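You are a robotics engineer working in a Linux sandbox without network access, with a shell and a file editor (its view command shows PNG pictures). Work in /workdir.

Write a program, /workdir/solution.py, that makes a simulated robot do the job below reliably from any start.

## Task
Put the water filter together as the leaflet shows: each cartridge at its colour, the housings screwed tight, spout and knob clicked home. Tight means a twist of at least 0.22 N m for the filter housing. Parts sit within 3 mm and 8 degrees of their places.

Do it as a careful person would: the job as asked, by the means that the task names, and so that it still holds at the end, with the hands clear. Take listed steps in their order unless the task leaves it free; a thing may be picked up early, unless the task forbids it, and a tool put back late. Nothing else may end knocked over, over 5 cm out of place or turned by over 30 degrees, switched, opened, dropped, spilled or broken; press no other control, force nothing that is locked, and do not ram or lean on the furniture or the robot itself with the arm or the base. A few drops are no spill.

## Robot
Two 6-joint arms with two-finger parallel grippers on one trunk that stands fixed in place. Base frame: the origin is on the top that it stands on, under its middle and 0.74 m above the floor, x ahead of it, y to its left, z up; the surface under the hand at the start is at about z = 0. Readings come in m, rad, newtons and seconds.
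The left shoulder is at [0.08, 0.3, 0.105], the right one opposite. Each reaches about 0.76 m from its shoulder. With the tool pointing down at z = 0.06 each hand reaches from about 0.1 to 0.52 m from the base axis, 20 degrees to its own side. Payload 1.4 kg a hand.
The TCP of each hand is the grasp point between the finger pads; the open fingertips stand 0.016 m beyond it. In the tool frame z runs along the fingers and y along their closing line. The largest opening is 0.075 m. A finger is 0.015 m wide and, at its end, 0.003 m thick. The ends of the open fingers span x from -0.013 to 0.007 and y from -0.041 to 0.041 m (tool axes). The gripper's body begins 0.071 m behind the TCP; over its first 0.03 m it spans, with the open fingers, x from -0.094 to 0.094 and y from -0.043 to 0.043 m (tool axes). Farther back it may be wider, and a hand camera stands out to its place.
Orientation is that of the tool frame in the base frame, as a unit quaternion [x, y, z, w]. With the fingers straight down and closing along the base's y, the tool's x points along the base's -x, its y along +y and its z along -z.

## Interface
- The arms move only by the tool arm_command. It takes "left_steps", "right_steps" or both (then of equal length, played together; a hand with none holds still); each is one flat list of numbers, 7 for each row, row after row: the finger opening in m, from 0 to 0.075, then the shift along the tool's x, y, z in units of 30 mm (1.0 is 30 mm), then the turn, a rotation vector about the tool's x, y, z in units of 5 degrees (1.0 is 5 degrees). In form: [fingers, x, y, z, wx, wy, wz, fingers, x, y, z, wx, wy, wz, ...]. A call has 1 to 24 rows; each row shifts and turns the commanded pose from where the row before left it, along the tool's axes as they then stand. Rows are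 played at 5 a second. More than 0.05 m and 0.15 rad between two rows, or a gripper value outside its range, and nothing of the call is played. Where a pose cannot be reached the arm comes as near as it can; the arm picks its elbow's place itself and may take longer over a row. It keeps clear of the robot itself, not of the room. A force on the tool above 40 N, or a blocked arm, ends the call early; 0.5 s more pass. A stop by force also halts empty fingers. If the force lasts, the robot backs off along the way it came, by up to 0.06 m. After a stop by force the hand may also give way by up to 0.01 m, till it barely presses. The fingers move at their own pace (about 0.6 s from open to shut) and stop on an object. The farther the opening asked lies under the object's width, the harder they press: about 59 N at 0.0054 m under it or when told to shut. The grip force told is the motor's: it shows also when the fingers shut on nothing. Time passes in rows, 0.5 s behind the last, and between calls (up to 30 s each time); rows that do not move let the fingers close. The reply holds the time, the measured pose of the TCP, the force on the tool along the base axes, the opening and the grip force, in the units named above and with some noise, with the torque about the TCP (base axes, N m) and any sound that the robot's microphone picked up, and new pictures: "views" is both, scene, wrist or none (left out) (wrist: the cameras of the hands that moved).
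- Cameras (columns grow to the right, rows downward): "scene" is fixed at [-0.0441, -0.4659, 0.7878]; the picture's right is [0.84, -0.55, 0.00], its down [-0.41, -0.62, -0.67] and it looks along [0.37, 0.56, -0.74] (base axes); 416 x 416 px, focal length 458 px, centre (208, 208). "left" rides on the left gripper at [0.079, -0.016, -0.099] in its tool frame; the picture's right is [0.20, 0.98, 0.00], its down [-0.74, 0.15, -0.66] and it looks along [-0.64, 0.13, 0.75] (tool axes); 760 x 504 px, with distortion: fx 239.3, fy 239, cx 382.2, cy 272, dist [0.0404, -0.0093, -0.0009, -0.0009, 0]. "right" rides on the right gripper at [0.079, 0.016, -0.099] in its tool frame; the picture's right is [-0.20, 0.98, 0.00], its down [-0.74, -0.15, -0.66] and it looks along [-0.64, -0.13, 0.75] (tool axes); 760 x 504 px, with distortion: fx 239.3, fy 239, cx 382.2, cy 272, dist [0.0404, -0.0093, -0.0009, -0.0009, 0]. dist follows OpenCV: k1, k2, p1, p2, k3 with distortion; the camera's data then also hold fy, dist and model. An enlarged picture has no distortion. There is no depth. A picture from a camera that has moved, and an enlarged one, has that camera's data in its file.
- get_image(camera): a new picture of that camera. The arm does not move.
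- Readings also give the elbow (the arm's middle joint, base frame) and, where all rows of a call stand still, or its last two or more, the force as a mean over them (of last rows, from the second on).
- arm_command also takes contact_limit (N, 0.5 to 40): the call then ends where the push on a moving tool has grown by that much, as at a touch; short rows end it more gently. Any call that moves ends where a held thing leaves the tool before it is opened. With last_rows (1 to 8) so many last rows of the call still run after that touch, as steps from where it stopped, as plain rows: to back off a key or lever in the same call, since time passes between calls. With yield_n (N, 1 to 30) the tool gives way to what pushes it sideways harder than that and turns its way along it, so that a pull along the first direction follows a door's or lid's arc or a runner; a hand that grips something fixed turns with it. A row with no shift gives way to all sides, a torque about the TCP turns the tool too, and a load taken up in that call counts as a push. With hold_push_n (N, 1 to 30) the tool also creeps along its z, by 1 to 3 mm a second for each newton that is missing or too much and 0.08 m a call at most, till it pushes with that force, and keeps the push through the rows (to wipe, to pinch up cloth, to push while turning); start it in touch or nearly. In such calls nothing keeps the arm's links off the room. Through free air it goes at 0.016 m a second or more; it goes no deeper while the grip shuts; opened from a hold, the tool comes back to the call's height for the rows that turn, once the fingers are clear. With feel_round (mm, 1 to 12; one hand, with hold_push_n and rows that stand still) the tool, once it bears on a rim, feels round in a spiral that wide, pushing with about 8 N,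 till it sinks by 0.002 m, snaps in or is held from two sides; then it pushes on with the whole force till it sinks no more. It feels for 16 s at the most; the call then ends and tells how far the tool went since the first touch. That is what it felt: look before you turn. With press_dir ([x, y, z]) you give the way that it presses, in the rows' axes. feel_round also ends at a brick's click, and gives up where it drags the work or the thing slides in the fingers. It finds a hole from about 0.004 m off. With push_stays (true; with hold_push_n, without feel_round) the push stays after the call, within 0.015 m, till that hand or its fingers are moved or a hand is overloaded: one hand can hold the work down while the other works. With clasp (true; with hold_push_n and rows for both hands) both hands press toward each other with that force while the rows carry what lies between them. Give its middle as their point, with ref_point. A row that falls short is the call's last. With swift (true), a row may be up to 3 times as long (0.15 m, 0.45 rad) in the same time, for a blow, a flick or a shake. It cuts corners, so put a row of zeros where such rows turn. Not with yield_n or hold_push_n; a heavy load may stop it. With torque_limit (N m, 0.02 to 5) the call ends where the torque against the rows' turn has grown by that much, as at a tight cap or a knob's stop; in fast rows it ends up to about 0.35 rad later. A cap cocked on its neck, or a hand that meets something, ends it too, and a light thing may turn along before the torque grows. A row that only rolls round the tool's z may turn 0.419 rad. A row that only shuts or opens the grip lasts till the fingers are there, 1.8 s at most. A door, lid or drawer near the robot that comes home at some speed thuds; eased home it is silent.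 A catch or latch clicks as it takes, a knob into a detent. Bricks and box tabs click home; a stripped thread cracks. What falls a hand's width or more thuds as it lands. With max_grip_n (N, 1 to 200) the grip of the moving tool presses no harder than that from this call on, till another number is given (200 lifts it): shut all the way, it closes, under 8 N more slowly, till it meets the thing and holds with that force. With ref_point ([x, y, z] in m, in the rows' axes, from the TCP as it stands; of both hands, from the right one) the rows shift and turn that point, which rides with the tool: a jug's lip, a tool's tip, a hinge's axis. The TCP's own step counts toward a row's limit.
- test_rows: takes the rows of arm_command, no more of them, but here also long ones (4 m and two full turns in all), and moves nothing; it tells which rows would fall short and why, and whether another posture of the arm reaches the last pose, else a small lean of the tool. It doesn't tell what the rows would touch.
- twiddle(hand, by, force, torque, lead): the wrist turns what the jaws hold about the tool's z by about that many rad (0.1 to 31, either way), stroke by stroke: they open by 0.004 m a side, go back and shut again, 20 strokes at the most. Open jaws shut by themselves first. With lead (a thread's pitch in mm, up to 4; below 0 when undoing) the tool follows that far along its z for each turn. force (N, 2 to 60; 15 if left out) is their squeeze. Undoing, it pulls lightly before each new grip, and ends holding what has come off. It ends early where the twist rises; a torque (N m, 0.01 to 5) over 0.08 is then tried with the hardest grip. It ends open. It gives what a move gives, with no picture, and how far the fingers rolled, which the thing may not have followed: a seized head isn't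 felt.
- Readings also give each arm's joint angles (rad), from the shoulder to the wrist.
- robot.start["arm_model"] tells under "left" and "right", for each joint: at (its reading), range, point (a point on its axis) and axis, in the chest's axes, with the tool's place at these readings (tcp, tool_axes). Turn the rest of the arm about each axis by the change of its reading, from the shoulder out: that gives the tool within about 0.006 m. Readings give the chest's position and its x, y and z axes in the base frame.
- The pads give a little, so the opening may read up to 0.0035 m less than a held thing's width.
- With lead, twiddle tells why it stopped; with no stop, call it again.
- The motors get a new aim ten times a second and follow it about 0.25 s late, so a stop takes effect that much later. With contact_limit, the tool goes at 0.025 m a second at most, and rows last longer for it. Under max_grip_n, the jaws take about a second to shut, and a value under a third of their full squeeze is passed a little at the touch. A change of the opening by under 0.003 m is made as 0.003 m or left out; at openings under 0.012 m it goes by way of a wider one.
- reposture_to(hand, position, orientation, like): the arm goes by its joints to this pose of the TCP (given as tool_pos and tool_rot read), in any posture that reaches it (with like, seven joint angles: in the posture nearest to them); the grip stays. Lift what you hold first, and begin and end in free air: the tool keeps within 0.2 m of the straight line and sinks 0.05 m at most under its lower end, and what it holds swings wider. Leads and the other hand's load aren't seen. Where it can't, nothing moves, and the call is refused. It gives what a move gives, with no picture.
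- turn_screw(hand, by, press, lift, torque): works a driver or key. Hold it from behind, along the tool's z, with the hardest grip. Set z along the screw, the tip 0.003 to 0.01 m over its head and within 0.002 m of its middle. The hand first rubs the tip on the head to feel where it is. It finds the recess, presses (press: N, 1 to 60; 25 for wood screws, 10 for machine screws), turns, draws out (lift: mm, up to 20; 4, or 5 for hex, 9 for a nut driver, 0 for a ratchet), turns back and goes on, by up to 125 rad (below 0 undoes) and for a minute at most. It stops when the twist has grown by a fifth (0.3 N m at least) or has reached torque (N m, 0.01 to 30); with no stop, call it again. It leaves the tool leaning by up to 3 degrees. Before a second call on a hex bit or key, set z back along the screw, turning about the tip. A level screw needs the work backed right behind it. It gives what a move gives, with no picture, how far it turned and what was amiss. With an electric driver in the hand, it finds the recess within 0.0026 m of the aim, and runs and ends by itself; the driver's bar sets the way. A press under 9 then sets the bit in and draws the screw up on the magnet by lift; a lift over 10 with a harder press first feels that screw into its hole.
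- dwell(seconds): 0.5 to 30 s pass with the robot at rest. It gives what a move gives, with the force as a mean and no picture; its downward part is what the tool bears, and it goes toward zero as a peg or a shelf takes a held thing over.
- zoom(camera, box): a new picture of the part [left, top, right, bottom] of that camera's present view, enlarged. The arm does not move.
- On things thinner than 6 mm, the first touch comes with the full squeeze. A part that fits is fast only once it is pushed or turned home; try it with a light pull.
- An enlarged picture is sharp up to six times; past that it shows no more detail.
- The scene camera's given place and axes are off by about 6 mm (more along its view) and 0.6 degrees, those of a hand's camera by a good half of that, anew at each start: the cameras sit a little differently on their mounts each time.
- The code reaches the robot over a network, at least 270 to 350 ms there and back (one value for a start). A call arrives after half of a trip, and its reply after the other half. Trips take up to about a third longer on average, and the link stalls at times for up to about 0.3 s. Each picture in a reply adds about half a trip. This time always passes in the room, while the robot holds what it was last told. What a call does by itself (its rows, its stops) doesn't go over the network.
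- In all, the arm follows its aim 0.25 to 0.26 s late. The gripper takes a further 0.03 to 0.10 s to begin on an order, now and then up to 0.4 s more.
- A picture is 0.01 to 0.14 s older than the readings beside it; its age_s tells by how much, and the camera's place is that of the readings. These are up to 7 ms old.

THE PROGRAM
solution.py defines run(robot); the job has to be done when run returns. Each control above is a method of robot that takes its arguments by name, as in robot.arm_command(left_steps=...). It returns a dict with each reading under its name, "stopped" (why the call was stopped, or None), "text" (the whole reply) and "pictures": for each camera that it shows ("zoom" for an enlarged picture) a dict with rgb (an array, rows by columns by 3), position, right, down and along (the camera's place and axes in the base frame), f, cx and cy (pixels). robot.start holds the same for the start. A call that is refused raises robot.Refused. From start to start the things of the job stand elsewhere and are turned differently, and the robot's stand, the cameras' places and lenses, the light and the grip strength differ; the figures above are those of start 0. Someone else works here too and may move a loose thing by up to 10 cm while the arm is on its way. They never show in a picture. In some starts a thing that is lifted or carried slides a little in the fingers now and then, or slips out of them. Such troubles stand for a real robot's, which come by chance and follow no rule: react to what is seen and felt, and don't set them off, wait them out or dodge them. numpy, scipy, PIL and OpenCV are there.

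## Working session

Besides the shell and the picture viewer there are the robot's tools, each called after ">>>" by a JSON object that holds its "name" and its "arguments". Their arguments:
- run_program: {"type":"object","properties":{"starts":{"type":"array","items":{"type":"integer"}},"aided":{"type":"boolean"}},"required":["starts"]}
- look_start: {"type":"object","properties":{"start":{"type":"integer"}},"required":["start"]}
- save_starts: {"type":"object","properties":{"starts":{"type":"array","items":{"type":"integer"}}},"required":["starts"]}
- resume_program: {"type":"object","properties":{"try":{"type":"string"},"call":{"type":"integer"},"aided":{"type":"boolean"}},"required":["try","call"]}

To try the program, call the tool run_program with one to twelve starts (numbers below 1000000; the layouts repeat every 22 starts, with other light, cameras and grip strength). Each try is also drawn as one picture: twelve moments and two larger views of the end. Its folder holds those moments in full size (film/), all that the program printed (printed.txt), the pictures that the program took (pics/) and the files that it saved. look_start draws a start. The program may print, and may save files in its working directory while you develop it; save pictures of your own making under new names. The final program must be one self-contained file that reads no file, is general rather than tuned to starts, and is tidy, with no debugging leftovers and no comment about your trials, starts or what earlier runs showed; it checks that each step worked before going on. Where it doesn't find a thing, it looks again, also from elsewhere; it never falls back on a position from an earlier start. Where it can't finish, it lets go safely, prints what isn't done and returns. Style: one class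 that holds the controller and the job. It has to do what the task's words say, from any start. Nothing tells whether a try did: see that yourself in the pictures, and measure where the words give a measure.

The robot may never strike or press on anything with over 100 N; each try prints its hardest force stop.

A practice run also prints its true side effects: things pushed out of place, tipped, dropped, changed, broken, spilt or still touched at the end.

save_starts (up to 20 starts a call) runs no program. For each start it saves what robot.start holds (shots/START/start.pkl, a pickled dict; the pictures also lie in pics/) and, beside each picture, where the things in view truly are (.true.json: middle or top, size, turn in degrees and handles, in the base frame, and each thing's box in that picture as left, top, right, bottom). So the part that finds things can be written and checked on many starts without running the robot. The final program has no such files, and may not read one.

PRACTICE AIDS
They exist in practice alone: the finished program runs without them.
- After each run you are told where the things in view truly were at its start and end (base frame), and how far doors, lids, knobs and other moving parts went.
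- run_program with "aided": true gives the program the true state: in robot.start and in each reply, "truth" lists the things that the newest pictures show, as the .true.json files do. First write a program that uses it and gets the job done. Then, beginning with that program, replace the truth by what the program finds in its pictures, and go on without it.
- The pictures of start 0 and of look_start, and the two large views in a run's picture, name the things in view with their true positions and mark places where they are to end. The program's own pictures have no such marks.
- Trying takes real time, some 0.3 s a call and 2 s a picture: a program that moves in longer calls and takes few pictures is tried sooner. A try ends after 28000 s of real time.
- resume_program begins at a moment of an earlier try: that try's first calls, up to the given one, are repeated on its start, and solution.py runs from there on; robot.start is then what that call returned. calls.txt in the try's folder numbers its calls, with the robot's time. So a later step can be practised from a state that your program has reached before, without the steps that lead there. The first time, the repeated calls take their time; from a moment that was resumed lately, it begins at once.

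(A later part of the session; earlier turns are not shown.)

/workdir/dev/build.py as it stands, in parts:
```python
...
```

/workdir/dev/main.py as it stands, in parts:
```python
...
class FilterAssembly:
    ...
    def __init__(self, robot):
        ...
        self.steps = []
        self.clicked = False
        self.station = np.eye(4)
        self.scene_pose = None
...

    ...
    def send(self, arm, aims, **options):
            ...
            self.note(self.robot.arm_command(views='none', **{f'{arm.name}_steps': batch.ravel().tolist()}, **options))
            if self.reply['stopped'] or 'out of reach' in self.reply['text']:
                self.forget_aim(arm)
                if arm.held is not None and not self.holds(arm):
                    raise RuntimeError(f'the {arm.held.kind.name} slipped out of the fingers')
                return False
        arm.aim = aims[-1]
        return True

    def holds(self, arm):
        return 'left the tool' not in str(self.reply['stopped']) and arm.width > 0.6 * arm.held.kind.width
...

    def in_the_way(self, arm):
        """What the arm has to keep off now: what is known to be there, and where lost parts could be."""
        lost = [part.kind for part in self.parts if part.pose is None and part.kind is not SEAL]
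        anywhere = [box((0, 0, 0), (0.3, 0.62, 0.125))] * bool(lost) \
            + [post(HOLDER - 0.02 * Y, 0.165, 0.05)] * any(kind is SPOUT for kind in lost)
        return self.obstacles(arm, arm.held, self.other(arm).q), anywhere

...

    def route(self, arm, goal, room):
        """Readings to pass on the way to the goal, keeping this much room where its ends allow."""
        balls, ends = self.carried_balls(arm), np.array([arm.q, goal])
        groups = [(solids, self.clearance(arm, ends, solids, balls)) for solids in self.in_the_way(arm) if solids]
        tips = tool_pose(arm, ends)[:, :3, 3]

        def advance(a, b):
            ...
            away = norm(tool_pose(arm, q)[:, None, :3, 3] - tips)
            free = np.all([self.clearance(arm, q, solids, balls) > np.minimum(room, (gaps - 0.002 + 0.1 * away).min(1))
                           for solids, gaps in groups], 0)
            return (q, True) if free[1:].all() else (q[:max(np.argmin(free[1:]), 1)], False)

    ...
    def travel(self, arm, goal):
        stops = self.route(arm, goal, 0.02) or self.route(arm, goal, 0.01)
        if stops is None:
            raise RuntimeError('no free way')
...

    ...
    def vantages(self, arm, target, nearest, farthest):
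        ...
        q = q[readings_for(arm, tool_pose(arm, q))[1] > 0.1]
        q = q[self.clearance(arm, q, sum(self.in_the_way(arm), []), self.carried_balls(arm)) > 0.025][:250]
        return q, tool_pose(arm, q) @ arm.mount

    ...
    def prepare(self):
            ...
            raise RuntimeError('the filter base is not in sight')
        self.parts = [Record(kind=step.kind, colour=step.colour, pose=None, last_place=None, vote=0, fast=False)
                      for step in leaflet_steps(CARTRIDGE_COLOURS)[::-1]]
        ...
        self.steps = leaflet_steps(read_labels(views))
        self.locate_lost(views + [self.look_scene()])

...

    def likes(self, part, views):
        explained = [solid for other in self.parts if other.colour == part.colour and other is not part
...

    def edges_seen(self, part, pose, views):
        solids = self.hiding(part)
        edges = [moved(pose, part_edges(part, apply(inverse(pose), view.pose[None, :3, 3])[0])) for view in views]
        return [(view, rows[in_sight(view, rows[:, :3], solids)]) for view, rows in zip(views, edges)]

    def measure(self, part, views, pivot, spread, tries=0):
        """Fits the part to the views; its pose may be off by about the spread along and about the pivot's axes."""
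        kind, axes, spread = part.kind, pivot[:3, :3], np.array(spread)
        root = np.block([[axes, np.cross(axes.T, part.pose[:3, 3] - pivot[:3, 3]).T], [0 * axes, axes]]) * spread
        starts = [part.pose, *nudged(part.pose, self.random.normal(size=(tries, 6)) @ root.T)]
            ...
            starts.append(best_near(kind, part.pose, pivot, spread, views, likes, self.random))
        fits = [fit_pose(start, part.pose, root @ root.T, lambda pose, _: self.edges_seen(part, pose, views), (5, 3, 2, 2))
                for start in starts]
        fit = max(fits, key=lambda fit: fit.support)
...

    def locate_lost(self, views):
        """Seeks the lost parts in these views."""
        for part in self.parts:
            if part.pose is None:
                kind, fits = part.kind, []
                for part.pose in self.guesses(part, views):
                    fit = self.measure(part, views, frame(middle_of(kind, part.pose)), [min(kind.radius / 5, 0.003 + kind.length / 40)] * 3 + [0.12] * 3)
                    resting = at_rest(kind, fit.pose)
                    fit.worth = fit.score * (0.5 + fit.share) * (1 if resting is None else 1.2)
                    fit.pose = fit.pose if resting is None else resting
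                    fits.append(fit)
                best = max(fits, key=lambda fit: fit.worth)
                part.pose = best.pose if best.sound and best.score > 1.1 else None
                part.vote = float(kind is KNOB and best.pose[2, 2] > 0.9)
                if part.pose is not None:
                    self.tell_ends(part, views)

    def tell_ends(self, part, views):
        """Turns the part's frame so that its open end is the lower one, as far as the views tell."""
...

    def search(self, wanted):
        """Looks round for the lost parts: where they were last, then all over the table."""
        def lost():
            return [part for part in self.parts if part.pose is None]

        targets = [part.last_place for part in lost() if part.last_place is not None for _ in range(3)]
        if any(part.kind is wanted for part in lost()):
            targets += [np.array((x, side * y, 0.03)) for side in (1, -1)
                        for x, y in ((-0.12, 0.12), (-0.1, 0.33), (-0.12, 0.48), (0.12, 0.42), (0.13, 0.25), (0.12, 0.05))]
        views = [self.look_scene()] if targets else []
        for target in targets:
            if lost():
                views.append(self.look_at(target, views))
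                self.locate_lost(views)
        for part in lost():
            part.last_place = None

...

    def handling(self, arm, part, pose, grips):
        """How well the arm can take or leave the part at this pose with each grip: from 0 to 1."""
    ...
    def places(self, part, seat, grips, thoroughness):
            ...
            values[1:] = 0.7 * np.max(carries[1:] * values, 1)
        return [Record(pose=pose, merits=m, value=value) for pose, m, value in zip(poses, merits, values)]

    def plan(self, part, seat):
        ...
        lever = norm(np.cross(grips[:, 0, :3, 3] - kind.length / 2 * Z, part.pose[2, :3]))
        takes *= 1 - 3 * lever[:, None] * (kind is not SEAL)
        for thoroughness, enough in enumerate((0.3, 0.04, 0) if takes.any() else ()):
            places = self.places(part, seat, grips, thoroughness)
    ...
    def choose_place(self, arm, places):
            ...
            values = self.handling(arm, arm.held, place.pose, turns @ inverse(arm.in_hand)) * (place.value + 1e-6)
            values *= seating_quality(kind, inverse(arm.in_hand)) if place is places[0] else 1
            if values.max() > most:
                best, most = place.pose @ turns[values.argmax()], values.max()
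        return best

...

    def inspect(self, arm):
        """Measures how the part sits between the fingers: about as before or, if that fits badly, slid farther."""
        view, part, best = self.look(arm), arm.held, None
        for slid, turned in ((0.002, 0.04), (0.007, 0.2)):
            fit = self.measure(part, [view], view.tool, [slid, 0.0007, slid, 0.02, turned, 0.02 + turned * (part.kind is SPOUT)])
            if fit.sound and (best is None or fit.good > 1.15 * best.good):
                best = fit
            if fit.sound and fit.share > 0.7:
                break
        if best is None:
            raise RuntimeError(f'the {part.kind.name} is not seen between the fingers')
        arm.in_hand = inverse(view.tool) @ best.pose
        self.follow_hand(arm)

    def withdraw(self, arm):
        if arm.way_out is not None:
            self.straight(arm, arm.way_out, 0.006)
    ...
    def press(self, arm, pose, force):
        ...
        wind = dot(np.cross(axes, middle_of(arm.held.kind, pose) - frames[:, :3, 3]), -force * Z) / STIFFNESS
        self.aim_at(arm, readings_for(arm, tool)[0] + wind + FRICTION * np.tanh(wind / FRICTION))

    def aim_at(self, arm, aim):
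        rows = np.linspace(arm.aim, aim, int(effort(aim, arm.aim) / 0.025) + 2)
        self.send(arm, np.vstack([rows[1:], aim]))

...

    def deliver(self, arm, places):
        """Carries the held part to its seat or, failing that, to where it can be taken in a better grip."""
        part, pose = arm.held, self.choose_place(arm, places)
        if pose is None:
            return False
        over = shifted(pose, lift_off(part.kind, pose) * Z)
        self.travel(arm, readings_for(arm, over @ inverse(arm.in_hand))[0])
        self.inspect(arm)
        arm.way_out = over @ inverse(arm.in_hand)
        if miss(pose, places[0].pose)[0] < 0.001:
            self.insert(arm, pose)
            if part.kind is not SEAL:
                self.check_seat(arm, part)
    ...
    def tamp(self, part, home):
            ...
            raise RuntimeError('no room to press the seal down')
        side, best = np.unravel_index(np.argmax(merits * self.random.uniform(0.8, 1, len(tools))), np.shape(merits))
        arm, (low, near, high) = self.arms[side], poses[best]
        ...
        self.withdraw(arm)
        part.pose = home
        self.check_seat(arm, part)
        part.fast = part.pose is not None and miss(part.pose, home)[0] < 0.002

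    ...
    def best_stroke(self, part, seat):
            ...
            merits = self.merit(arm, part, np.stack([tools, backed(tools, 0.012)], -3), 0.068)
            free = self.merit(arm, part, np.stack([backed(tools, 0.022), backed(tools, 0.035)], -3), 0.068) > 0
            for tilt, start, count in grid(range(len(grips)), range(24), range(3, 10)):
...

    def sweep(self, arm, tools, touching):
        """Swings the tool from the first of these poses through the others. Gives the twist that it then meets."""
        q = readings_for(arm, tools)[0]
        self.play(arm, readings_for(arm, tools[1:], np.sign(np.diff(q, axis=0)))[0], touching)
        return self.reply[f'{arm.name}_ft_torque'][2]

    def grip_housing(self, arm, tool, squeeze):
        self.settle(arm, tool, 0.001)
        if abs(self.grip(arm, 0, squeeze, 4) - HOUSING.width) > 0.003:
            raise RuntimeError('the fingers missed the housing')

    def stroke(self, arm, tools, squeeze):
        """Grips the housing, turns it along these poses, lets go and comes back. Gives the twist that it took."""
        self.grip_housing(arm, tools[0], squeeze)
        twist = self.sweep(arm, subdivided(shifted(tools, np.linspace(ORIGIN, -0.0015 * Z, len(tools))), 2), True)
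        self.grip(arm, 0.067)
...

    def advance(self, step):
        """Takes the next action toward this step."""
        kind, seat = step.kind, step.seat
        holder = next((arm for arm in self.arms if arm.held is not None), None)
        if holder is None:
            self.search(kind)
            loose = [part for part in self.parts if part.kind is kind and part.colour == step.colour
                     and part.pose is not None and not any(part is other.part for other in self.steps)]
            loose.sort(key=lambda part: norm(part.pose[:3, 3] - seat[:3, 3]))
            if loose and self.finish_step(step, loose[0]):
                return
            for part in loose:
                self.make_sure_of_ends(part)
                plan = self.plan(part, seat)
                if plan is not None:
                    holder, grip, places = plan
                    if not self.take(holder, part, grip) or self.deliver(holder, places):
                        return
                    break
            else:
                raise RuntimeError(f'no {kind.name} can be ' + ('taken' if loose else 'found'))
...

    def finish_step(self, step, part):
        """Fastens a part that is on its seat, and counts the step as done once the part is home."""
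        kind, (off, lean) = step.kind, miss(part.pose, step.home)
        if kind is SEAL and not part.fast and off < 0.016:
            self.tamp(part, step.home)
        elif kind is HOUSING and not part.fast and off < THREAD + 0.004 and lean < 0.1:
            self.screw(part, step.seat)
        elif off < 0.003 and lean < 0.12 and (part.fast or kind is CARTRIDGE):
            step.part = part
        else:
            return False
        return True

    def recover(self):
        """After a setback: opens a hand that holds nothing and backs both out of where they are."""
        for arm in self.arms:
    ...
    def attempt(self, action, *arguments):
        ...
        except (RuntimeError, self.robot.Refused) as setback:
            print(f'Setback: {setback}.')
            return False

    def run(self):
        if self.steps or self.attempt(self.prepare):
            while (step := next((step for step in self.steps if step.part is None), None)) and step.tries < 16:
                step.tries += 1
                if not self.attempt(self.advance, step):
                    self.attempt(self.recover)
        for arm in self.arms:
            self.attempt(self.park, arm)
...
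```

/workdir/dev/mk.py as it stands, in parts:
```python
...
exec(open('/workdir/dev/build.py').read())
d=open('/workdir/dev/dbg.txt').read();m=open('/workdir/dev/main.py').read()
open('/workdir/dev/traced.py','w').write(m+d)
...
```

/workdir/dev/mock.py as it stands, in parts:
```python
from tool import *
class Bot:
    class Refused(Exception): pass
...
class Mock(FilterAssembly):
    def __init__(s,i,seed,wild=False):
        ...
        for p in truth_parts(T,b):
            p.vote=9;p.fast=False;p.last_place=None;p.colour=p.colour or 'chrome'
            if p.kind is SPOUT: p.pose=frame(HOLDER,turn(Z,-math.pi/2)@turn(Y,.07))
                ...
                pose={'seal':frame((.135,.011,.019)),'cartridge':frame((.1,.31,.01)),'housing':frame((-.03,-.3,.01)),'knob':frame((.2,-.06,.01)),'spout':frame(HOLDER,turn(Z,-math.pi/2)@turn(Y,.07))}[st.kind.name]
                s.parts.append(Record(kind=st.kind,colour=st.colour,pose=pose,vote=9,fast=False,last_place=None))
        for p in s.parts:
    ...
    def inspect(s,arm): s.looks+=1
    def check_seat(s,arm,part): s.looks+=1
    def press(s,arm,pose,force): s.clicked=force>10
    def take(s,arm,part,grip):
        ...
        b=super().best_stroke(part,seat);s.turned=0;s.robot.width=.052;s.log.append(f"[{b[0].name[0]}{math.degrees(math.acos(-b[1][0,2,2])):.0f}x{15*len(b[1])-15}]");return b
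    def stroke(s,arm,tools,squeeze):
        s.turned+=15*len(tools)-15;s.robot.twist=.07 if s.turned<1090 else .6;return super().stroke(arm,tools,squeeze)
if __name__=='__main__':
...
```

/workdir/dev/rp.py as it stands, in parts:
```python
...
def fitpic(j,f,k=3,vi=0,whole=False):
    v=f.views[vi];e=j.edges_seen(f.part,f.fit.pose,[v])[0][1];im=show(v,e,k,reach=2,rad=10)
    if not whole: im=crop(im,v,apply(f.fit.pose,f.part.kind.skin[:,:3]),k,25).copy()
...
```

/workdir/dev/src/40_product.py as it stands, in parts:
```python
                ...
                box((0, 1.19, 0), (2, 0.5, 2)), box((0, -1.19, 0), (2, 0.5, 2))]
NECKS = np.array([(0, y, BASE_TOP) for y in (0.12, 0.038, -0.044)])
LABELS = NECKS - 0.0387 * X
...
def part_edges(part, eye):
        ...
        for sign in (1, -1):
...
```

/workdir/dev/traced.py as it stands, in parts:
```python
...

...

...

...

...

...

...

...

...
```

View /workdir/pics/m.png

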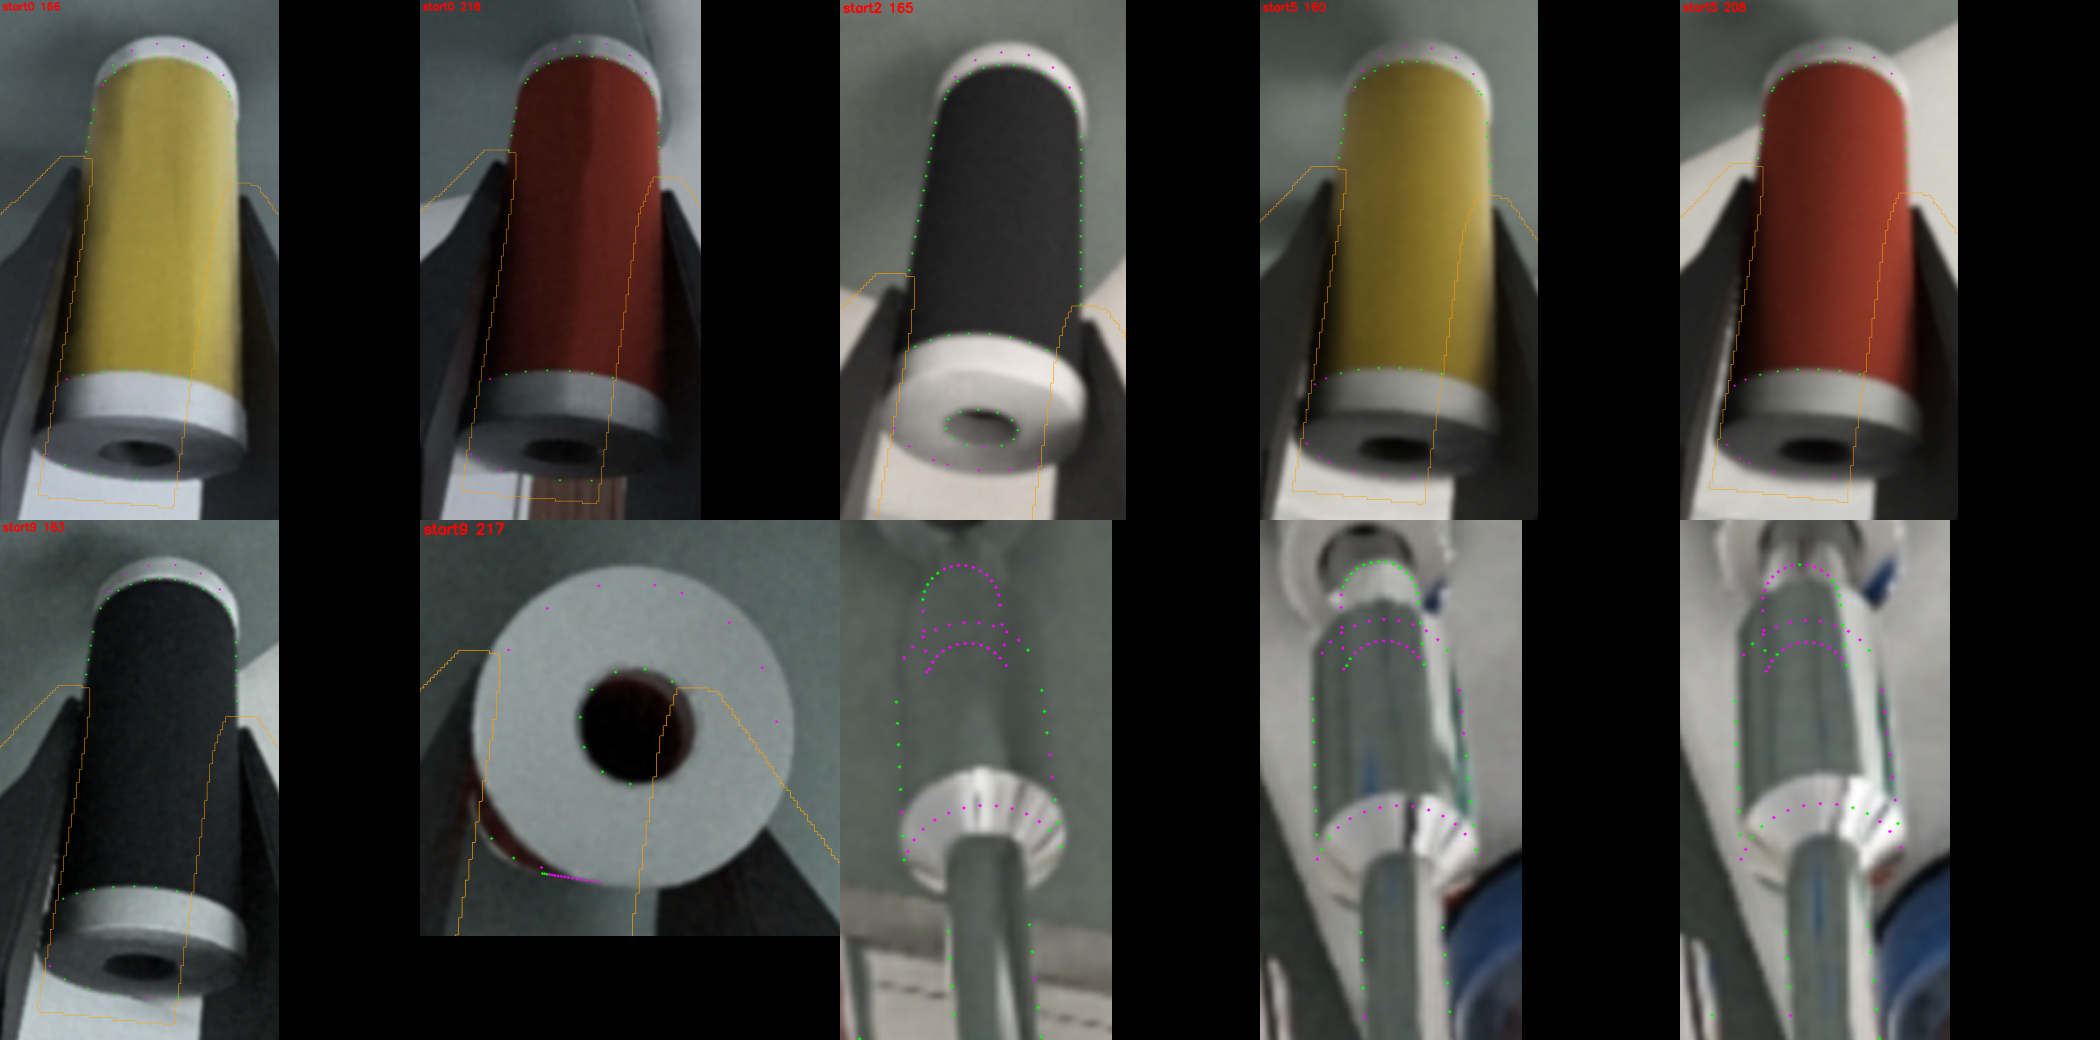

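```bash
cd /workdir/dev; cat > e.py <<'EOF'
from ed import *
sub("rim_edges(eye, 0.016, z, way * Z, 0.001, ANY)[::2]","rim_edges(eye, 0.0177, z, way * Z, 0.0005, ANY)[::2]")
sub('''    rows = [band_edges(eye, 0.009, (0.018, 0.049), ANY, count=8), band_edges(eye, 0.005, (0, 0.016), ANY, (0.001, None), 4)]
''','''    rows = [band_edges(eye, 0.009, (0.015, 0.047), ANY, count=8), rim_edges(eye, 0.005, 0, -Z, 0.001, ANY)[::2]]
''')
func('edges_seen','''
    def edges_seen(self, part, pose, views):
        """The part's edges in each view. From as near as a held part is seen, shading outweighs its colour."""
        solids, held = self.hiding(part), any(arm.held is part for arm in self.arms)
        edges = [moved(pose, part_edges(part, apply(inverse(pose), view.pose[None, :3, 3])[0])) for view in views]
        for rows in edges if held else ():
            rows[:, 9:] = ANY
        return [(view, rows[in_sight(view, rows[:, :3], solids)]) for view, rows in zip(views, edges)]
''')
sub('''lambda pose, _: self.edges_seen(part, pose, views), (5, 3, 2, 2))
                for start in starts]''','''lambda pose, _: self.edges_seen(part, pose, views),
                         (8, 5, 3, 2, 2)[tries == 0:]) for start in starts]''')
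func('inspect','''
    def inspect(self, arm):
        """Measures how the part sits between the fingers: as before, slid down, or slid and turned in any way."""
        view, part, fits = self.look(arm), arm.held, []
        across = view.tool[:3, 1]
        up = unit(Z - across * across[2])
        pivot = frame(view.tool[:3, 3], np.c_[np.cross(across, up), across, up])
        for aside, down, turned, tries, rarity in ((0.001, 0.001, 0.03, 0, 0), (0.001, 0.007, 0.04, 8, 8),
                                                   (0.006, 0.006, 0.18, 16, 14), (0.012, 0.012, 0.4, 60, 24)):
            if rarity < 20 or max(fit.share for fit in fits) < 0.6:
                spread = [aside, 0.0007, down, 0.02, turned, 0.02 + turned * (part.kind is SPOUT)]
                fits.append(self.measure(part, [view], pivot, spread, tries))
                fits[-1].support -= rarity
        arm.in_hand = inverse(view.tool) @ max(fits, key=lambda fit: fit.support).pose
        self.follow_hand(arm)
''')
EOF
python e.py; cat > i4.py <<'EOF'
from rp import *
class J(FilterAssembly):
    def __init__(s): s.random=np.random.default_rng(0);s.parts=[]
    def hiding(s,part): return s.hid
    def look(s,arm): return s.view
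    def follow_hand(s,arm): pass
    def measure(s,*a): f=super().measure(*a);s.F.append(f);return f
j=J();rs=np.random.default_rng(1);E=[]
for x in loadmeta(sys.argv[1],held=True):
    x.view.colours=colour_map(x.view);sp=x.kind is SPOUT
    def mid(p): return middle_of(x.kind,p)+sp*(0.029*p[:3,0]+.0025*p[:3,2])
    true=shifted(x.pose,x.true-mid(x.pose));row=[]
    for slide in (0,.009):
        arm=Record(held=Record(kind=x.kind,colour=x.colour,pose=shifted(true,rs.normal(size=3)*.0007+slide*Z)));j.arms=[arm];j.view=x.view;j.hid=x.hiding;j.F=[]
        j.inspect(arm);k=np.argmax([f.support for f in j.F]);f=j.F[k]
        row.append(np.r_[mm(mid(f.pose)-x.true),k,f.share,f.support])
    E.append(row)
    if len(sys.argv)>2: print(x.d,x.n,row)
E=np.array(E)
for i in (0,1):
    n=norm(E[:,i,:3]);print(sys.argv[1],'slide',i,'n',len(n),'mean',E[:,i,:3].mean(0).round(2),'med',np.median(n).round(2),'worst',np.sort(n)[-5:].round(1),'H',np.bincount(E[:,i,3].astype(int),minlength=3),'share',np.percentile(E[:,i,4],(0,10,50)).round(2))
EOF
(python i4.py cartridge; python i4.py spout v) > a1.txt & (sleep 3; python i4.py housing) > a2.txt; wait; cat a1.txt a2.txt | cut -c1-200
```

```text
cartridge slide 0 n 37 mean [-0.08 -0.11 -0.99] med 1.27 worst [1.6 1.6 1.7 1.7 1.9] H [35  2  0] share [0.84 0.9  0.98]
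cartridge slide 1 n 37 mean [ 0.11 -0.06 -1.14] med 1.39 worst [1.8 1.9 2.  2.  2.4] H [ 0 36  1] share [0.78 0.9  0.97]
031_start2 765 [array([ 1.    ,  0.    ,  1.7   ,  0.    ,  0.697 , 36.1725]), array([-0.8   , -0.4   ,  4.    ,  1.    ,  0.6462, 18.2213])]
031_start2 767 [array([ 0.9   ,  0.8   ,  0.8   ,  0.    ,  0.8955, 68.4566]), array([ 0.8   ,  0.4   ,  1.7   ,  1.    ,  0.9091, 59.5174])]
031_start2 771 [array([ 0.7   ,  0.4   ,  0.9   ,  0.    ,  0.9254, 63.217 ]), array([ 0.6   ,  0.2   ,  1.6   ,  1.    ,  0.9242, 60.2514])]
spout slide 0 n 3 mean [0.87 0.4  1.13] med 1.45 worst [1.2 1.4 2. ] H [3 0 0] share [0.7  0.74 0.9 ]
spout slide 1 n 3 mean [0.2  0.07 2.43] med 1.92 worst [1.7 1.9 4.1] H [0 3 0] share [0.65 0.7  0.91]
housing slide 0 n 51 mean [ 0.15  0.05 -1.26] med 1.8 worst [2.6 2.8 3.7 4.4 4.4] H [42  5  4] share [0.74 0.83 0.92]
housing slide 1 n 51 mean [ 0.14  0.02 -1.14] med 1.82 worst [2.7 2.8 2.8 3.8 4.3] H [ 0 42  9] share [0.74 0.83 0.91]
```

```bash
cd /workdir/dev; cat > e.py <<'EOF'
from ed import *
# ---- slips
sub('''            if self.reply['stopped'] or 'out of reach' in self.reply['text']:
                self.forget_aim(arm)
                if arm.held is not None and not self.holds(arm):
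                    raise RuntimeError(f'the {arm.held.kind.name} slipped out of the fingers')
                return False
        arm.aim = aims[-1]
        return True
''','''            if self.reply['stopped'] or 'out of reach' in self.reply['text']:
                self.note(self.robot.dwell(seconds=1))
                self.forget_aim(arm)
                self.check_hold(arm)
                return False
        arm.aim = aims[-1]
        self.check_hold(arm)
        return True
''')
func('holds','''
    def check_hold(self, arm):
        part = arm.held
        if part is not None and arm.width < 0.7 * part.kind.width:
            arm.held = None
            self.lose(part)
            raise RuntimeError(f'the {part.kind.name} slipped out of the fingers')
''')
# ---- high routes
func('in_the_way','''
    def in_the_way(self, arm):
        return self.obstacles(arm, arm.held, self.other(arm).q) \\
            + [post(HOLDER - 0.02 * Y, 0.165, 0.05)] * any(part.kind is SPOUT for part in self.lost())
''')
sub("sum(self.in_the_way(arm), [])","self.in_the_way(arm) + [CLUTTER] * bool(self.lost())")
sub('''NECKS = np''','''CLUTTER = box(ORIGIN, (0.3, 0.62, 0.125))                   # the layer in which loose parts may turn up
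NECKS = np''')
sub('''    def route(self, arm, goal, room):
        """Readings to pass on the way to the goal, keeping this much room where its ends allow."""
''','''    def route(self, arm, goal, room, climb):
        """Readings to pass on the way to the goal, keeping this much room where its ends allow.

        Since things may have been moved, it also rises over all of them, at least as steeply as the climb.
        """
''')
sub('''        groups = [(solids, self.clearance(arm, ends, solids, balls)) for solids in self.in_the_way(arm) if solids]
''','''        groups = [(solids, slope, self.clearance(arm, ends, solids, balls))
                  for solids, slope in ((self.in_the_way(arm), 0.1), ([CLUTTER], climb)) if slope]
''')
sub('''(gaps - 0.002 + 0.1 * away).min(1))
                           for solids, gaps in groups], 0)''','''(gaps - 0.002 + slope * away).min(1))
                           for solids, slope, gaps in groups], 0)''')
sub('''        stops = self.route(arm, goal, 0.02) or self.route(arm, goal, 0.01)
        if stops is None:''','''        demands = [(0.02, 0.5), (0.02, 0.1), (0.01, 0.1)] + [(0.01, 0)] * (not self.lost())
        stops = next(filter(None, (self.route(arm, goal, *demand) for demand in demands)), None)
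        if stops is None:''')
# ---- looking
sub('''    def likes(self, part, views):''','''    def lost(self):
        return [part for part in self.parts if part.pose is None]

    def covered(self, part):
        return distance(middle_of(part.kind, part.pose), self.part_solids(part)) < -0.01

    def likes(self, part, views):''')
func('search','''
    def search(self, wanted):
        """Looks round for the lost parts: where they were last, then all over the table."""
        views = [self.look_scene()]
        self.check_places(views[0])
        targets = [part.last_place for part in self.lost() if part.last_place is not None for _ in range(3)]
        if any(part.kind is wanted for part in self.lost()):
            targets += [np.array((x, side * y, 0.03)) for side in (1, -1)
                        for x, y in ((-0.12, 0.12), (-0.1, 0.33), (-0.12, 0.48), (0.12, 0.42), (0.13, 0.25), (0.12, 0.05))]
        for target in targets:
            if self.lost():
                views.append(self.look_at(target, views))
                self.locate_lost(views)
        for part in self.lost():
            part.last_place = None
''')
func('confirm','''
    def check_places(self, view):
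        """Counts as lost the tall parts that the view fails to show at their places. Tells whether all are there."""
        near = grid(*[(0, -0.007, 0.007)] * 3)
        missing = []
        for part in self.parts:
            if part.kind in (CARTRIDGE, HOUSING) and part.pose is not None and not part.fast and not self.covered(part):
                score, telling = match(part.kind, shifted(part.pose, near), [view], self.likes(part, [view]), self.hiding(part))
                missing += [part] * bool(np.all((telling > 0.4) & (score < -0.4 * telling)))
        for part in missing:
            self.lose(part)
        return not missing

    def confirm(self, part, view):
        """Measures a resting part anew."""
        if not self.check_places(view):
            raise RuntimeError('something has been moved')
        if part.kind is SPOUT:
            fit = self.measure(part, [view], frame(part.pose[:3, 3]), [0.002, 0.002, 0.0015, 0.03, 0.03, 1.0], 24)
        else:
            turning = 0.1 if abs(part.pose[2, 2]) < 0.7 else 0.001
            fit = self.measure(part, [view], frame(middle_of(part.kind, part.pose)), [0.005, 0.005, 0.0015, 0.015, 0.015, turning])
        if not fit.sound:
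            self.lose(part)
            raise RuntimeError(f'the {part.kind.name} is not where it was')
        part.pose = fit.pose
''')
func('locate_lost','''
    def locate_lost(self, views):
        """Seeks the lost parts in these views."""
        for part in self.lost():
            kind, fits = part.kind, []
            spread = [min(kind.radius / 5, 0.003 + kind.length / 40)] * 3 + [0.12] * 3
            for part.pose in self.guesses(part, views):
                fit = self.measure(part, views, frame(middle_of(kind, part.pose)), spread)
                resting = at_rest(kind, fit.pose)
                fit.worth = fit.score * (0.5 + fit.share) * (1 if resting is None else 1.2)
                fit.pose = fit.pose if resting is None else resting
                fits.append(fit)
            best = max(fits, key=lambda fit: fit.worth)
            part.pose = best.pose if best.sound and best.score > 1.1 else None
            part.vote = float(kind is KNOB and best.pose[2, 2] > 0.9)
            if part.pose is not None:
                self.tell_ends(part, views)
''')
# ---- variation
sub('''    def handling(self, arm, part, pose, grips):''','''    def whim(self, *shape):
        """Factors that vary the choices the more, the more setbacks the step has had."""
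        return np.exp(0.2 * min(self.setbacks, 4) * self.random.normal(size=shape))

    def handling(self, arm, part, pose, grips):''')
sub("        self.clicked = False\n        self.station","        self.setbacks = 0\n        self.clicked = False\n        self.station")
sub('''        takes *= 1 - 3 * lever[:, None] * (kind is not SEAL)
''','''        takes *= (1 - 3 * lever[:, None] * (kind is not SEAL)) * self.whim(2, 1, 1) * self.whim(len(grips), 1)
''')
sub('''            values *= seating_quality(kind, inverse(arm.in_hand)) if place is places[0] else 1
            if values.max() > most:
                best, most = place.pose @ turns[values.argmax()], values.max()
        return best''','''            values *= (seating_quality(kind, inverse(arm.in_hand)) if place.final else 1) * self.whim(len(turns))
            if values.max() > most:
                best, most = Record(pose=place.pose @ turns[values.argmax()], final=place.final), values.max()
        return best''')
sub("return [Record(pose=pose, merits=m, value=value) for pose, m, value in zip(poses, merits, values)]",
    "return [Record(pose=pose, final=pose is seat, merits=m, value=value) for pose, m, value in zip(poses, merits, values)]")
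# ---- inserting
func('insert','''
    def find_seat(self, arm, seat):
        """Feels round for the seat till the held part sinks onto it."""
        kind = arm.held.kind
        for offset in np.vstack([ORIGIN, 0.0018 * spokes(5), -0.0032 * spokes(7)]):
            if offset.any():
                self.lower(arm, shifted(seat, offset), kind.stops[-1])
            if self.touch_down(arm, shifted(seat, offset)):
                return
        raise RuntimeError(f'the {kind.name} does not go onto its seat')

    def click_home(self, arm, seat):
        """Pushes ever harder till the held part clicks, and once more for good measure."""
        part = arm.held
        for force in (7, 12, 16, 19, 22, 25, 28, 31, 34):
            part.fast = self.clicked
            if not self.press(arm, seat, force) or part.fast or part.pose[2, 3] < seat[2, 3] - 0.012:
                break
        part.fast = self.clicked

    def insert(self, arm, seat):
        """Sets the held part on its seat; a seal is dropped over its neck."""
        part, kind = arm.held, arm.held.kind
        self.clicked = False
        for height in kind.stops:
            if height != kind.stops[0]:
                self.inspect(arm)
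            self.lower(arm, seat, height)
        if kind is SEAL:
            self.let_go(arm)
            part.pose = frame((*seat[:2, 3], BASE_TOP + 0.008), seat[:3, :3])
            return
        self.find_seat(arm, seat)
        if kind is KNOB or kind is SPOUT:
            self.click_home(arm, seat)
        self.aim_at(arm, arm.q)
        self.let_go(arm)
        part.turned = 0
        self.check_seat(part, seat, self.look(arm))
''')
sub('''        self.aim_at(arm, readings_for(arm, tool)[0] + wind''','''        return self.aim_at(arm, readings_for(arm, tool)[0] + wind''')
sub("        self.send(arm, np.vstack([rows[1:], aim]))","        return self.send(arm, np.vstack([rows[1:], aim]))")
func('deliver','''
    def deliver(self, arm, places):
        """Carries the held part to its seat or, failing that, to where it can be taken in a better grip."""
        place = self.choose_place(arm, places)
        if place is None:
            raise RuntimeError(f'there is no place for the {arm.held.kind.name}')
        over = shifted(place.pose, lift_off(arm.held.kind, place.pose) * Z)
        self.travel(arm, readings_for(arm, over @ inverse(arm.in_hand))[0])
        self.inspect(arm)
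        arm.way_out = over @ inverse(arm.in_hand)
        (self.insert if place.final else self.set_down)(arm, place.pose)
''')
func('check_seat','''
    def check_seat(self, part, expected, *views):
        """Measures how a part sits on the base. If that is not as expected, it looks again from elsewhere."""
        lean, views, found = 0.05 if part.kind is SEAL else 0.015, list(views), None
        for count in range(3):
            part.pose = expected
            if count == len(views):
                views.append(self.look_at(middle_of(part.kind, expected), views))
            fit = self.measure(part, views[-1:], expected, [0.0007, 0.0007, 0.004, lean, lean, 0.1], 4)
            found = fit.pose if fit.sound else found
            if fit.sound and miss(fit.pose, expected)[0] < 0.002:
                break
        if found is not None:
            part.pose = found
        elif not part.fast:
            self.lose(part)
''')
sub('''        part.pose = home
        self.check_seat(arm, part)
''','''        self.check_seat(part, home, self.look(arm))
''')
sub("merits * self.random.uniform(0.8, 1, len(tools))","merits * self.random.uniform(0.8, 1, len(tools)) * self.whim(2, 1)")
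# ---- screwing
sub('''            free = self.merit(arm, part, np.stack([backed(tools, 0.022)''','''            merits *= self.whim(len(grips), 1)
            free = self.merit(arm, part, np.stack([backed(tools, 0.022)''')
func('sweep','''
    def sweep(self, arm, tools, touching):
        """Swings the tool from the first of these poses through the others.

        Gives the twist that it then meets, or that of a tight housing if it was stopped.
        """
        q = readings_for(arm, tools)[0]
        arrived = self.play(arm, readings_for(arm, tools[1:], np.sign(np.diff(q, axis=0)))[0], touching)
        return max(self.reply[f'{arm.name}_ft_torque'][2], -math.inf if arrived else 1.5 * TIGHT)
''')
sub('''    def stroke(self, arm, tools, squeeze):''','''    def stroke(self, arm, tools, squeeze, rise):''')
sub("np.linspace(ORIGIN, -0.0015 * Z, len(tools))","np.linspace(ORIGIN, rise * Z, len(tools))")
func('screw','''
    def screw_down(self, arm, part, tools):
        """Turns the housing till it is tight. The light grip is a clutch: it slips before the loose base can turn."""
        twists = []
        while part.turned < 4.6 and not part.fast:
            idle = min(np.median(twists or [0.08]), 0.2)
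            twists.append(self.stroke(arm, tools, 11, -0.0015))
            part.turned += (len(tools) - 1) / len(WAYS)
            part.fast = twists[-1] > idle + 0.13 and self.tighten(arm, tools[:4], idle)

    def unscrew(self, arm, part, tools):
        self.sweep(arm, subdivided(tools, 2), False)
        for _ in range(math.ceil((min(part.turned, 3) + 0.5) * len(WAYS) / (len(tools) - 1))):
            self.stroke(arm, tools[::-1], 32 if part.fast else 15, 0.0015)
            part.fast = False
        part.turned = None
        self.sweep(arm, subdivided(tools[::-1], 2), False)

    def turn_housing(self, part, step, work):
        """Brings an open hand round the housing's cap, does the work there and takes the hand out again."""
        arm, grips, entries = self.best_stroke(part, step.seat)
        tools, entry = step.seat @ grips, entries[0]
        self.park(self.other(arm))
        arm.opening = 0.068
        self.travel(arm, readings_for(arm, backed(tools[entry], 0.035))[0])
        self.look(arm)
        arm.way_out = backed(tools[entry], 0.035)
        self.straight(arm, tools[entry], 0.005)
        if entry:
            self.sweep(arm, subdivided(tools[entry::-1], 2), False)
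        arm.way_out = shifted(tools[0], 0.012 * Z)
        work(arm, part, tools)
        if entry:
            self.sweep(arm, subdivided(tools[:entry + 1], 2), False)
        arm.way_out = backed(tools[entry], 0.035)
        self.withdraw(arm)
        self.check_seat(part, step.home if part.fast else step.seat, self.look(arm))
''')
# ---- steps
func('advance','''
    def advance(self, step):
        """Takes the next action toward this step."""
        self.search(step.kind)
        if step is not self.next_step():
            return
        loose = [part for part in self.parts if part.kind is step.kind and part.colour == step.colour
                 and part.pose is not None and not any(part is other.part for other in self.steps)]
        loose.sort(key=lambda part: norm(part.pose[:3, 3] - step.seat[:3, 3]))
        if loose and self.finish_step(step, loose[0]):
            return
        for part in loose:
            self.make_sure_of_ends(part)
            if plan := self.plan(part, step.seat):
                arm, grip, places = plan
                if self.take(arm, part, grip):
                    self.deliver(arm, places)
                return
        raise RuntimeError(f'no {step.kind.name} can be ' + ('taken' if loose else 'found'))
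''')
func('finish_step','''
    def finish_step(self, step, part):
        """Fastens a part that is on its seat, and counts the step as done once the part is home."""
        kind, (off, lean) = step.kind, miss(part.pose, step.home)
        home = off < 0.003 and lean < 0.12
        if part.fast and (home or kind is not HOUSING) or kind is CARTRIDGE and home:
            step.part, self.setbacks = part, 0
        elif kind is SEAL and off < 0.016:
            self.tamp(part, step.home)
        elif kind is HOUSING and part.turned is not None and off < THREAD + 0.004 and lean < 0.1:
            self.turn_housing(part, step, self.unscrew if part.fast or part.turned > 4.5 else self.screw_down)
        else:
            return False
        return True
''')
func('recover','''
    def recover(self, step):
        """After a setback: backs the hands out, puts aside what they hold and sees to the bare cartridges."""
        for arm in self.arms:
            if arm.held is None and arm.opening == 0:
                self.grip(arm, arm.width + 0.016)
            self.withdraw(arm)
            if arm.held is not None:
                self.deliver(arm, self.places(arm.held, step.seat, grips_on(arm.held.kind), 2)[1:])
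        for done in self.steps:
            if done.kind is CARTRIDGE and done.part is not None and not self.covered(done.part):
                part, done.part = done.part, None
                self.check_seat(part, done.home)

    def next_step(self):
        return next((step for step in self.steps if step.part is None), None)
''')
sub('''            print(f'Setback: {setback}.')
''','''            print(f'Setback: {setback}.')
            self.setbacks += 1
''')
sub('''            while (step := next((step for step in self.steps if step.part is None), None)) and step.tries < 16:
                step.tries += 1
                if not self.attempt(self.advance, step):
                    self.attempt(self.recover)
''','''            well = True
            while (step := self.next_step()) and step.tries < 24:
                step.tries += 1
                well = self.attempt(self.advance if well else self.recover, step)
''')
sub("last_place=None, vote=0, fast=False)","last_place=None, vote=0, fast=False, turned=None)")
EOF
python e.py; python - <<'EOF'
import re
s=open('/workdir/dev/dbg.txt').read()
s=s.replace('''        return super().advance(step)
''','''        return super().advance(step)

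    def recover(s, step):
        s.say('=== recover')
        return super().recover(step)

    def route(s, arm, goal, *a):
        r = super().route(arm, goal, *a)
        if r is None:
            print('      no route', a)
        return r

    def watch(s):
        known = vars(s).setdefault('known', [])
        for t in s.robot.truth:
            c = np.array(t['centre'])
            near = min(norm(c - s.robot.last[a.name + '_tool_pos']) for a in s.arms)
            if not any(n == t['name'] and norm(c - k) < 0.005 for n, k in known):
                if s.robot.n > 3 and sum(n == t['name'] for n, k in known) >= (3 if 'housing' in t['name'] else 1) and near > 0.11:
                    s.say('  TRUTH', t['name'], mm(c if s.base_true is None else apply(inverse(s.base_true), c[None])[0]), t.get('tilt'), t['yaw'])
                if near > 0.11 or not any(a.held for a in s.arms):
                    known.append((t['name'], c))

    def look_scene(s):
        v = super().look_scene()
        v.n = s.robot.n
        s.watch()
        return v

    def inspect(s, arm):
        old, s.hush = arm.in_hand, []
        super().inspect(arm)
        F, s.hush = s.hush, None
        k = int(np.argmax([f.support for f in F]))
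        print(f'        inspect H{k}', [round(f.support) for f in F], f'share {F[k].share:.2f} of {F[k].good / max(F[k].share, .01):.0f}', pstr(arm.held),
              'moved', mm(middle_of(arm.held.kind, arm.held.pose) - middle_of(arm.held.kind, tool_pose(arm) @ old)), s.versus(arm.held))
''')
s=s.replace('''        v = super().look(arm)
''','''        v = super().look(arm)
        v.n = s.robot.n
        s.watch()
''')
s=s.replace('''        p = Record(kind=part.kind, pose=f.pose)
''','''        p = Record(kind=part.kind, pose=f.pose)
        if s.keep_states and not getattr(s, 'hush', None):
            lean = [Record(**{k: x for k, x in vars(v).items() if k not in ('image', 'colours', 'free', 'fit')}, free=cv2.imencode('.png', v.free)[1]) for v in views]
            s.versus(p)
            with open('fits.meta', 'ab') as h:
                pickle.dump(Record(n=s.robot.n, kind=part.kind.name, colour=part.colour, views=lean, old=old, pose=f.pose, args=a, true=s.true,
                                   held=getattr(s, 'hush', None) is not None, hiding=s.hiding(part), sound=f.sound), h)
        if getattr(s, 'hush', None) is not None:
            s.hush.append(f)
            return f
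''')
s=s.replace('''        if s.base_true is None or not T''','''        s.true = None
        if s.base_true is None or not T''')
s=s.replace("mid = middle_of(p.kind, p.pose) + (0.029 * p.pose[:3, 0] if p.kind is SPOUT else 0)","mid = middle_of(p.kind, p.pose) + (0.029 * p.pose[:3, 0] + 0.0025 * p.pose[:3, 2] if p.kind is SPOUT else 0)")
s=s.replace("        return f'ERR {mm","        s.true = P[i]\n        return f'ERR {mm")
s=s.replace('''        s.say('  look', arm.name, 'fit', v.fit.good, round(v.fit.share, 2), '' if v.fit.sound else 'UNSOUND')''','''        s.say('  look', arm.name[0], v.fit.good, round(v.fit.share, 2), '' if v.fit.sound else 'UNS')''')
open('/workdir/dev/dbg.txt','w').write(s)
s=open('/workdir/dev/mock.py').read()
s=s.replace("p.vote=9;p.fast=False;","p.vote=9;p.turned=None;p.fast=False;").replace("vote=9,fast=False,","vote=9,turned=None,fast=False,")
s=s.replace("    def check_seat(s,arm,part): s.looks+=1","    def check_seat(s,part,expected,*v): part.pose=expected\n    def look_scene(s): pass\n    def check_places(s,v): return True\n    def route(s,arm,goal,*a):\n        r=super().route(arm,goal,*a)\n        if r is None: s.log.append(f'!{a[1]}')\n        return r")
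s=s.replace("def press(s,arm,pose,force): s.clicked=force>10","def press(s,arm,pose,force): s.clicked=force>10;return True")
s=s.replace("def stroke(s,arm,tools,squeeze):","def stroke(s,arm,tools,squeeze,rise):").replace("super().stroke(arm,tools,squeeze)","super().stroke(arm,tools,squeeze,rise)")
open('/workdir/dev/mock.py','w').write(s)
EOF
python mk.py; (python mock.py 1 0 1 2 3 4 5 6 7 8 9 > a1.txt 2>&1 &  python mock.py 1 10 11 12 13 14 15 16 17 18 19 > a2.txt 2>&1; wait); cat a1.txt a2.txt | uniq -c | cut -c1-260
```

```text
      1 Setback: the fingers met something on their way to the spout.
      1 The filter is put together.
      1 0 21s sim 968 calls 444 looks 74 seL0 seL0 seL10 caL15 caL15 caL15 hoL30 [l18x105] hoR45 [l18x105] ho_R60 [l25x120] knL-15 spR40 spR40
     12 Setback: no housing can be taken.
      1 Not fitted: blue housing, teal knob, chrome spout.
      1 1 25s sim 710 calls 323 looks 54 seL0 seL10 seL10 caL15 caL15 caL15 ho_R75 [l12x120] ho_R45 [l18x120]
      1 Setback: the fingers met something on their way to the spout.
      1 The filter is put together.
      1 2 49s sim 1140 calls 513 looks 80 seL10 seL0 seL10 caL15 caL15 caL15 ho_R90 >lay hoL45 [l12x105] ho_L-45 > hoL30 [l12x120] ho_R60 [l18x105] knR-15 spR40 spR20
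      1 Setback: the fingers met something on their way to the cartridge.
      1 Setback: the fingers met something on their way to the knob.
      2 Setback: the fingers met something on their way to the spout.
      1 The filter is put together.
      1 3 62s sim 1179 calls 541 looks 86 seL0 seL10 seL10 caL15 caL15 caL15 caL15 ho_R75 > hoL30 [l25x105] ho_R-60 > ho_R60 > hoL30 [l18x105] hoR30 [l25x120] knR-15 knR-15 spR40 spR40 spR40
      1 The filter is put together.
      1 4 38s sim 1075 calls 493 looks 79 seL0 seL0 seL10 caL15 caL15 caL15 hoL30 [l12x105] ho_L-60 > hoL30 [l12x120] ho_R-60 > hoL30 [l18x105] knL0 spR40
      1 Setback: the fingers met something on their way to the cartridge.
      1 Setback: the fingers met something on their way to the housing.
      1 The filter is put together.
      1 5 29s sim 1036 calls 471 looks 78 seL10 seL0 seL0 caL15 caL15 caL15 caL15 hoL30 [l12x105] hoL45 [l12x105] ho_L-60 > hoL30 hoL30 [l12x120] knL0 spR40
      1 Setback: the fingers met something on their way to the spout.
      1 The filter is put together.
      1 6 36s sim 980 calls 455 looks 74 seL0 seL10 seL10 caL15 caL15 caL15 hoL30 [l12x120] ho_R75 [l25x120] ho_R60 [r25x105] knR0 spR40 !0.5 !0.1 spR40
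      1 Setback: the fingers met something on their way to the housing.
      1 The filter is put together.
      1 7 35s sim 1059 calls 473 looks 77 seL0 seL0 seL0 caL15 caL15 caL15 hoL30 hoL30 [l12x105] ho_L-45 > hoL30 [l12x120] ho_R60 [l12x120] knL0 spR40
      2 Setback: the fingers met something on their way to the spout.
      1 The filter is put together.
      1 8 24s sim 971 calls 449 looks 75 seL0 seL10 seL10 caL15 caL15 caL15 hoL30 [l25x105] hoL45 [l18x105] hoR30 [l25x120] knL-15 spR40 spR20 spR40
      1 Setback: the fingers met something on their way to the cartridge.
      1 Setback: the fingers met something on their way to the spout.
      1 The filter is put together.
      1 9 33s sim 1088 calls 508 looks 81 seL0 seL10 seL10 caL15 caL15 caL15 ca_L60 hoL30 [l18x105] ho_R75 > hoL30 [l12x120] ho_R75 > hoL30 [l18x105] knL0 spR40 spR40
      1 The filter is put together.
      1 10 30s sim 1051 calls 478 looks 76 seL0 seL0 seL0 caL15 caL15 caL15 hoL30 [l12x105] ho_R-60 > hoL30 [l12x120] hoR45 [l25x120] knL-15 spR40
      1 The filter is put together.
      1 11 38s sim 1051 calls 477 looks 79 seL0 seL0 seL10 caL15 caL15 caL15 hoL30 [l18x105] ho_L-45 > hoL30 [l12x120] ho_L-75 > hoL30 [l25x120] knL0 spR40
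      1 The filter is put together.
      1 12 42s sim 1125 calls 504 looks 79 seL0 seL0 seL0 ca_L60 caL15 caL15 ho_L-45 > hoL30 [l12x105] ho_R75 > hoL30 [l12x120] ho_R60 [l25x120] knL0 spR40
      2 Setback: the fingers met something on their way to the spout.
      1 The filter is put together.
      1 13 63s sim 1179 calls 565 looks 84 seL10 seL10 seL10 caL15 caL15 ca_L60 > caR15 ho_R60 [l25x105] ho_R-60 > hoL30 [l18x105] ho_R-75 > hoR30 [l25x105] knR30 spR40 !0.5 spR40 spR40
      1 Setback: the fingers met something on their way to the spout.
      1 The filter is put together.
      1 14 50s sim 1067 calls 506 looks 80 seL0 seL10 seL10 caL15 caL15 caL15 ho_L-60 > hoL30 [l12x120] hoL45 [l18x120] ho_R-90 >lay ho_R45 [r25x105] knR30 spR40 !0.5 spR40
      1 Setback: the fingers met something on their way to the housing.
      2 Setback: the fingers met something on their way to the spout.
      1 The filter is put together.
      1 15 30s sim 1061 calls 505 looks 79 seL0 seL0 seL10 caL15 caL15 ca_L60 hoL30 [l12x105] hoR30 [l18x105] ho_R75 > hoR30 hoR30 [r25x120] knR30 spR20 spR40 spR20
      1 Setback: the fingers met something on their way to the cartridge.
      1 The filter is put together.
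      1 16 42s sim 1070 calls 496 looks 80 seL10 seL10 seL10 caL30 caL15 caL15 caL15 hoL45 [l18x105] ho_R-60 > hoL45 [l18x105] ho_R90 >lay ho_R60 [l18x105] knL0 spR40
      1 The filter is put together.
      1 17 28s sim 1031 calls 467 looks 76 seL0 seL0 seL0 caL15 caL15 caL15 hoL30 [l12x105] ho_R75 > hoL30 [l12x120] ho_R45 [l12x120] knL0 spR40
      1 Setback: the fingers met something on their way to the housing.
      1 Setback: the fingers met something on their way to the knob.
      1 The filter is put together.
      1 18 41s sim 1112 calls 505 looks 81 seL10 seL10 seL10 caL15 caL15 caL15 ho_L-60 ho_L-60 > hoL30 [l25x105] hoL45 [l12x120] ho_R75 > hoL30 [l25x105] knR30 knL-15 spR40 !0.5 !0.1
      1 Setback: the fingers met something on their way to the spout.
      1 The filter is put together.
      1 19 28s sim 1105 calls 511 looks 80 seL0 seL10 seL10 caL15 caL15 caL15 ho_R45 [l12x120] ho_R60 [l25x120] ho_R-90 >lay ho_R-60 > hoR30 [l25x105] knR30 spR40 spR20
```

```bash
cd /workdir/dev; sed -i 's/^class Bot:/FRICTION[:]=1e-9\nclass Bot:/' mock.py; cat > m1.py <<'EOF'
from mock import *
j=Mock(1,101);j.run()
for p in j.parts:
    print(p.kind.name,p.colour,mm(p.pose[:3,3]),p.pose[:3,2])
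print(mm(j.station[:3,3]),[mm(a.foot[:3,3]) for a in j.arms])
EOF
python m1.py | uniq
```

```text
Setback: no housing can be taken.
Not fitted: blue housing, teal knob, chrome spout.
seal black [  0.  -44.   45.5] [0. 0. 1.]
cartridge yellow [  0.  120.   61.5] [0. 0. 1.]
seal black [  0.  120.   45.5] [0. 0. 1.]
cartridge black [ 0.  38.  61.5] [0. 0. 1.]
seal black [ 0.  38.  45.5] [0. 0. 1.]
cartridge red [  0.  -44.   61.5] [0. 0. 1.]
housing blue [  0.  120.   49.5] [0. 0. 1.]
housing blue [ 0.  38.  49.5] [0. 0. 1.]
housing blue [  91.5 -351.6   36.8] [0.7404 0.6722 0.    ]
spout chrome [ 150. -160.   10.] [ 0.     -0.0699  0.9976]
knob teal [ 193. -146.   10.] [0. 0. 1.]
[280.  45.   0.] [array([-220.,  255.,    0.]), array([-220., -345.,    0.])]
```

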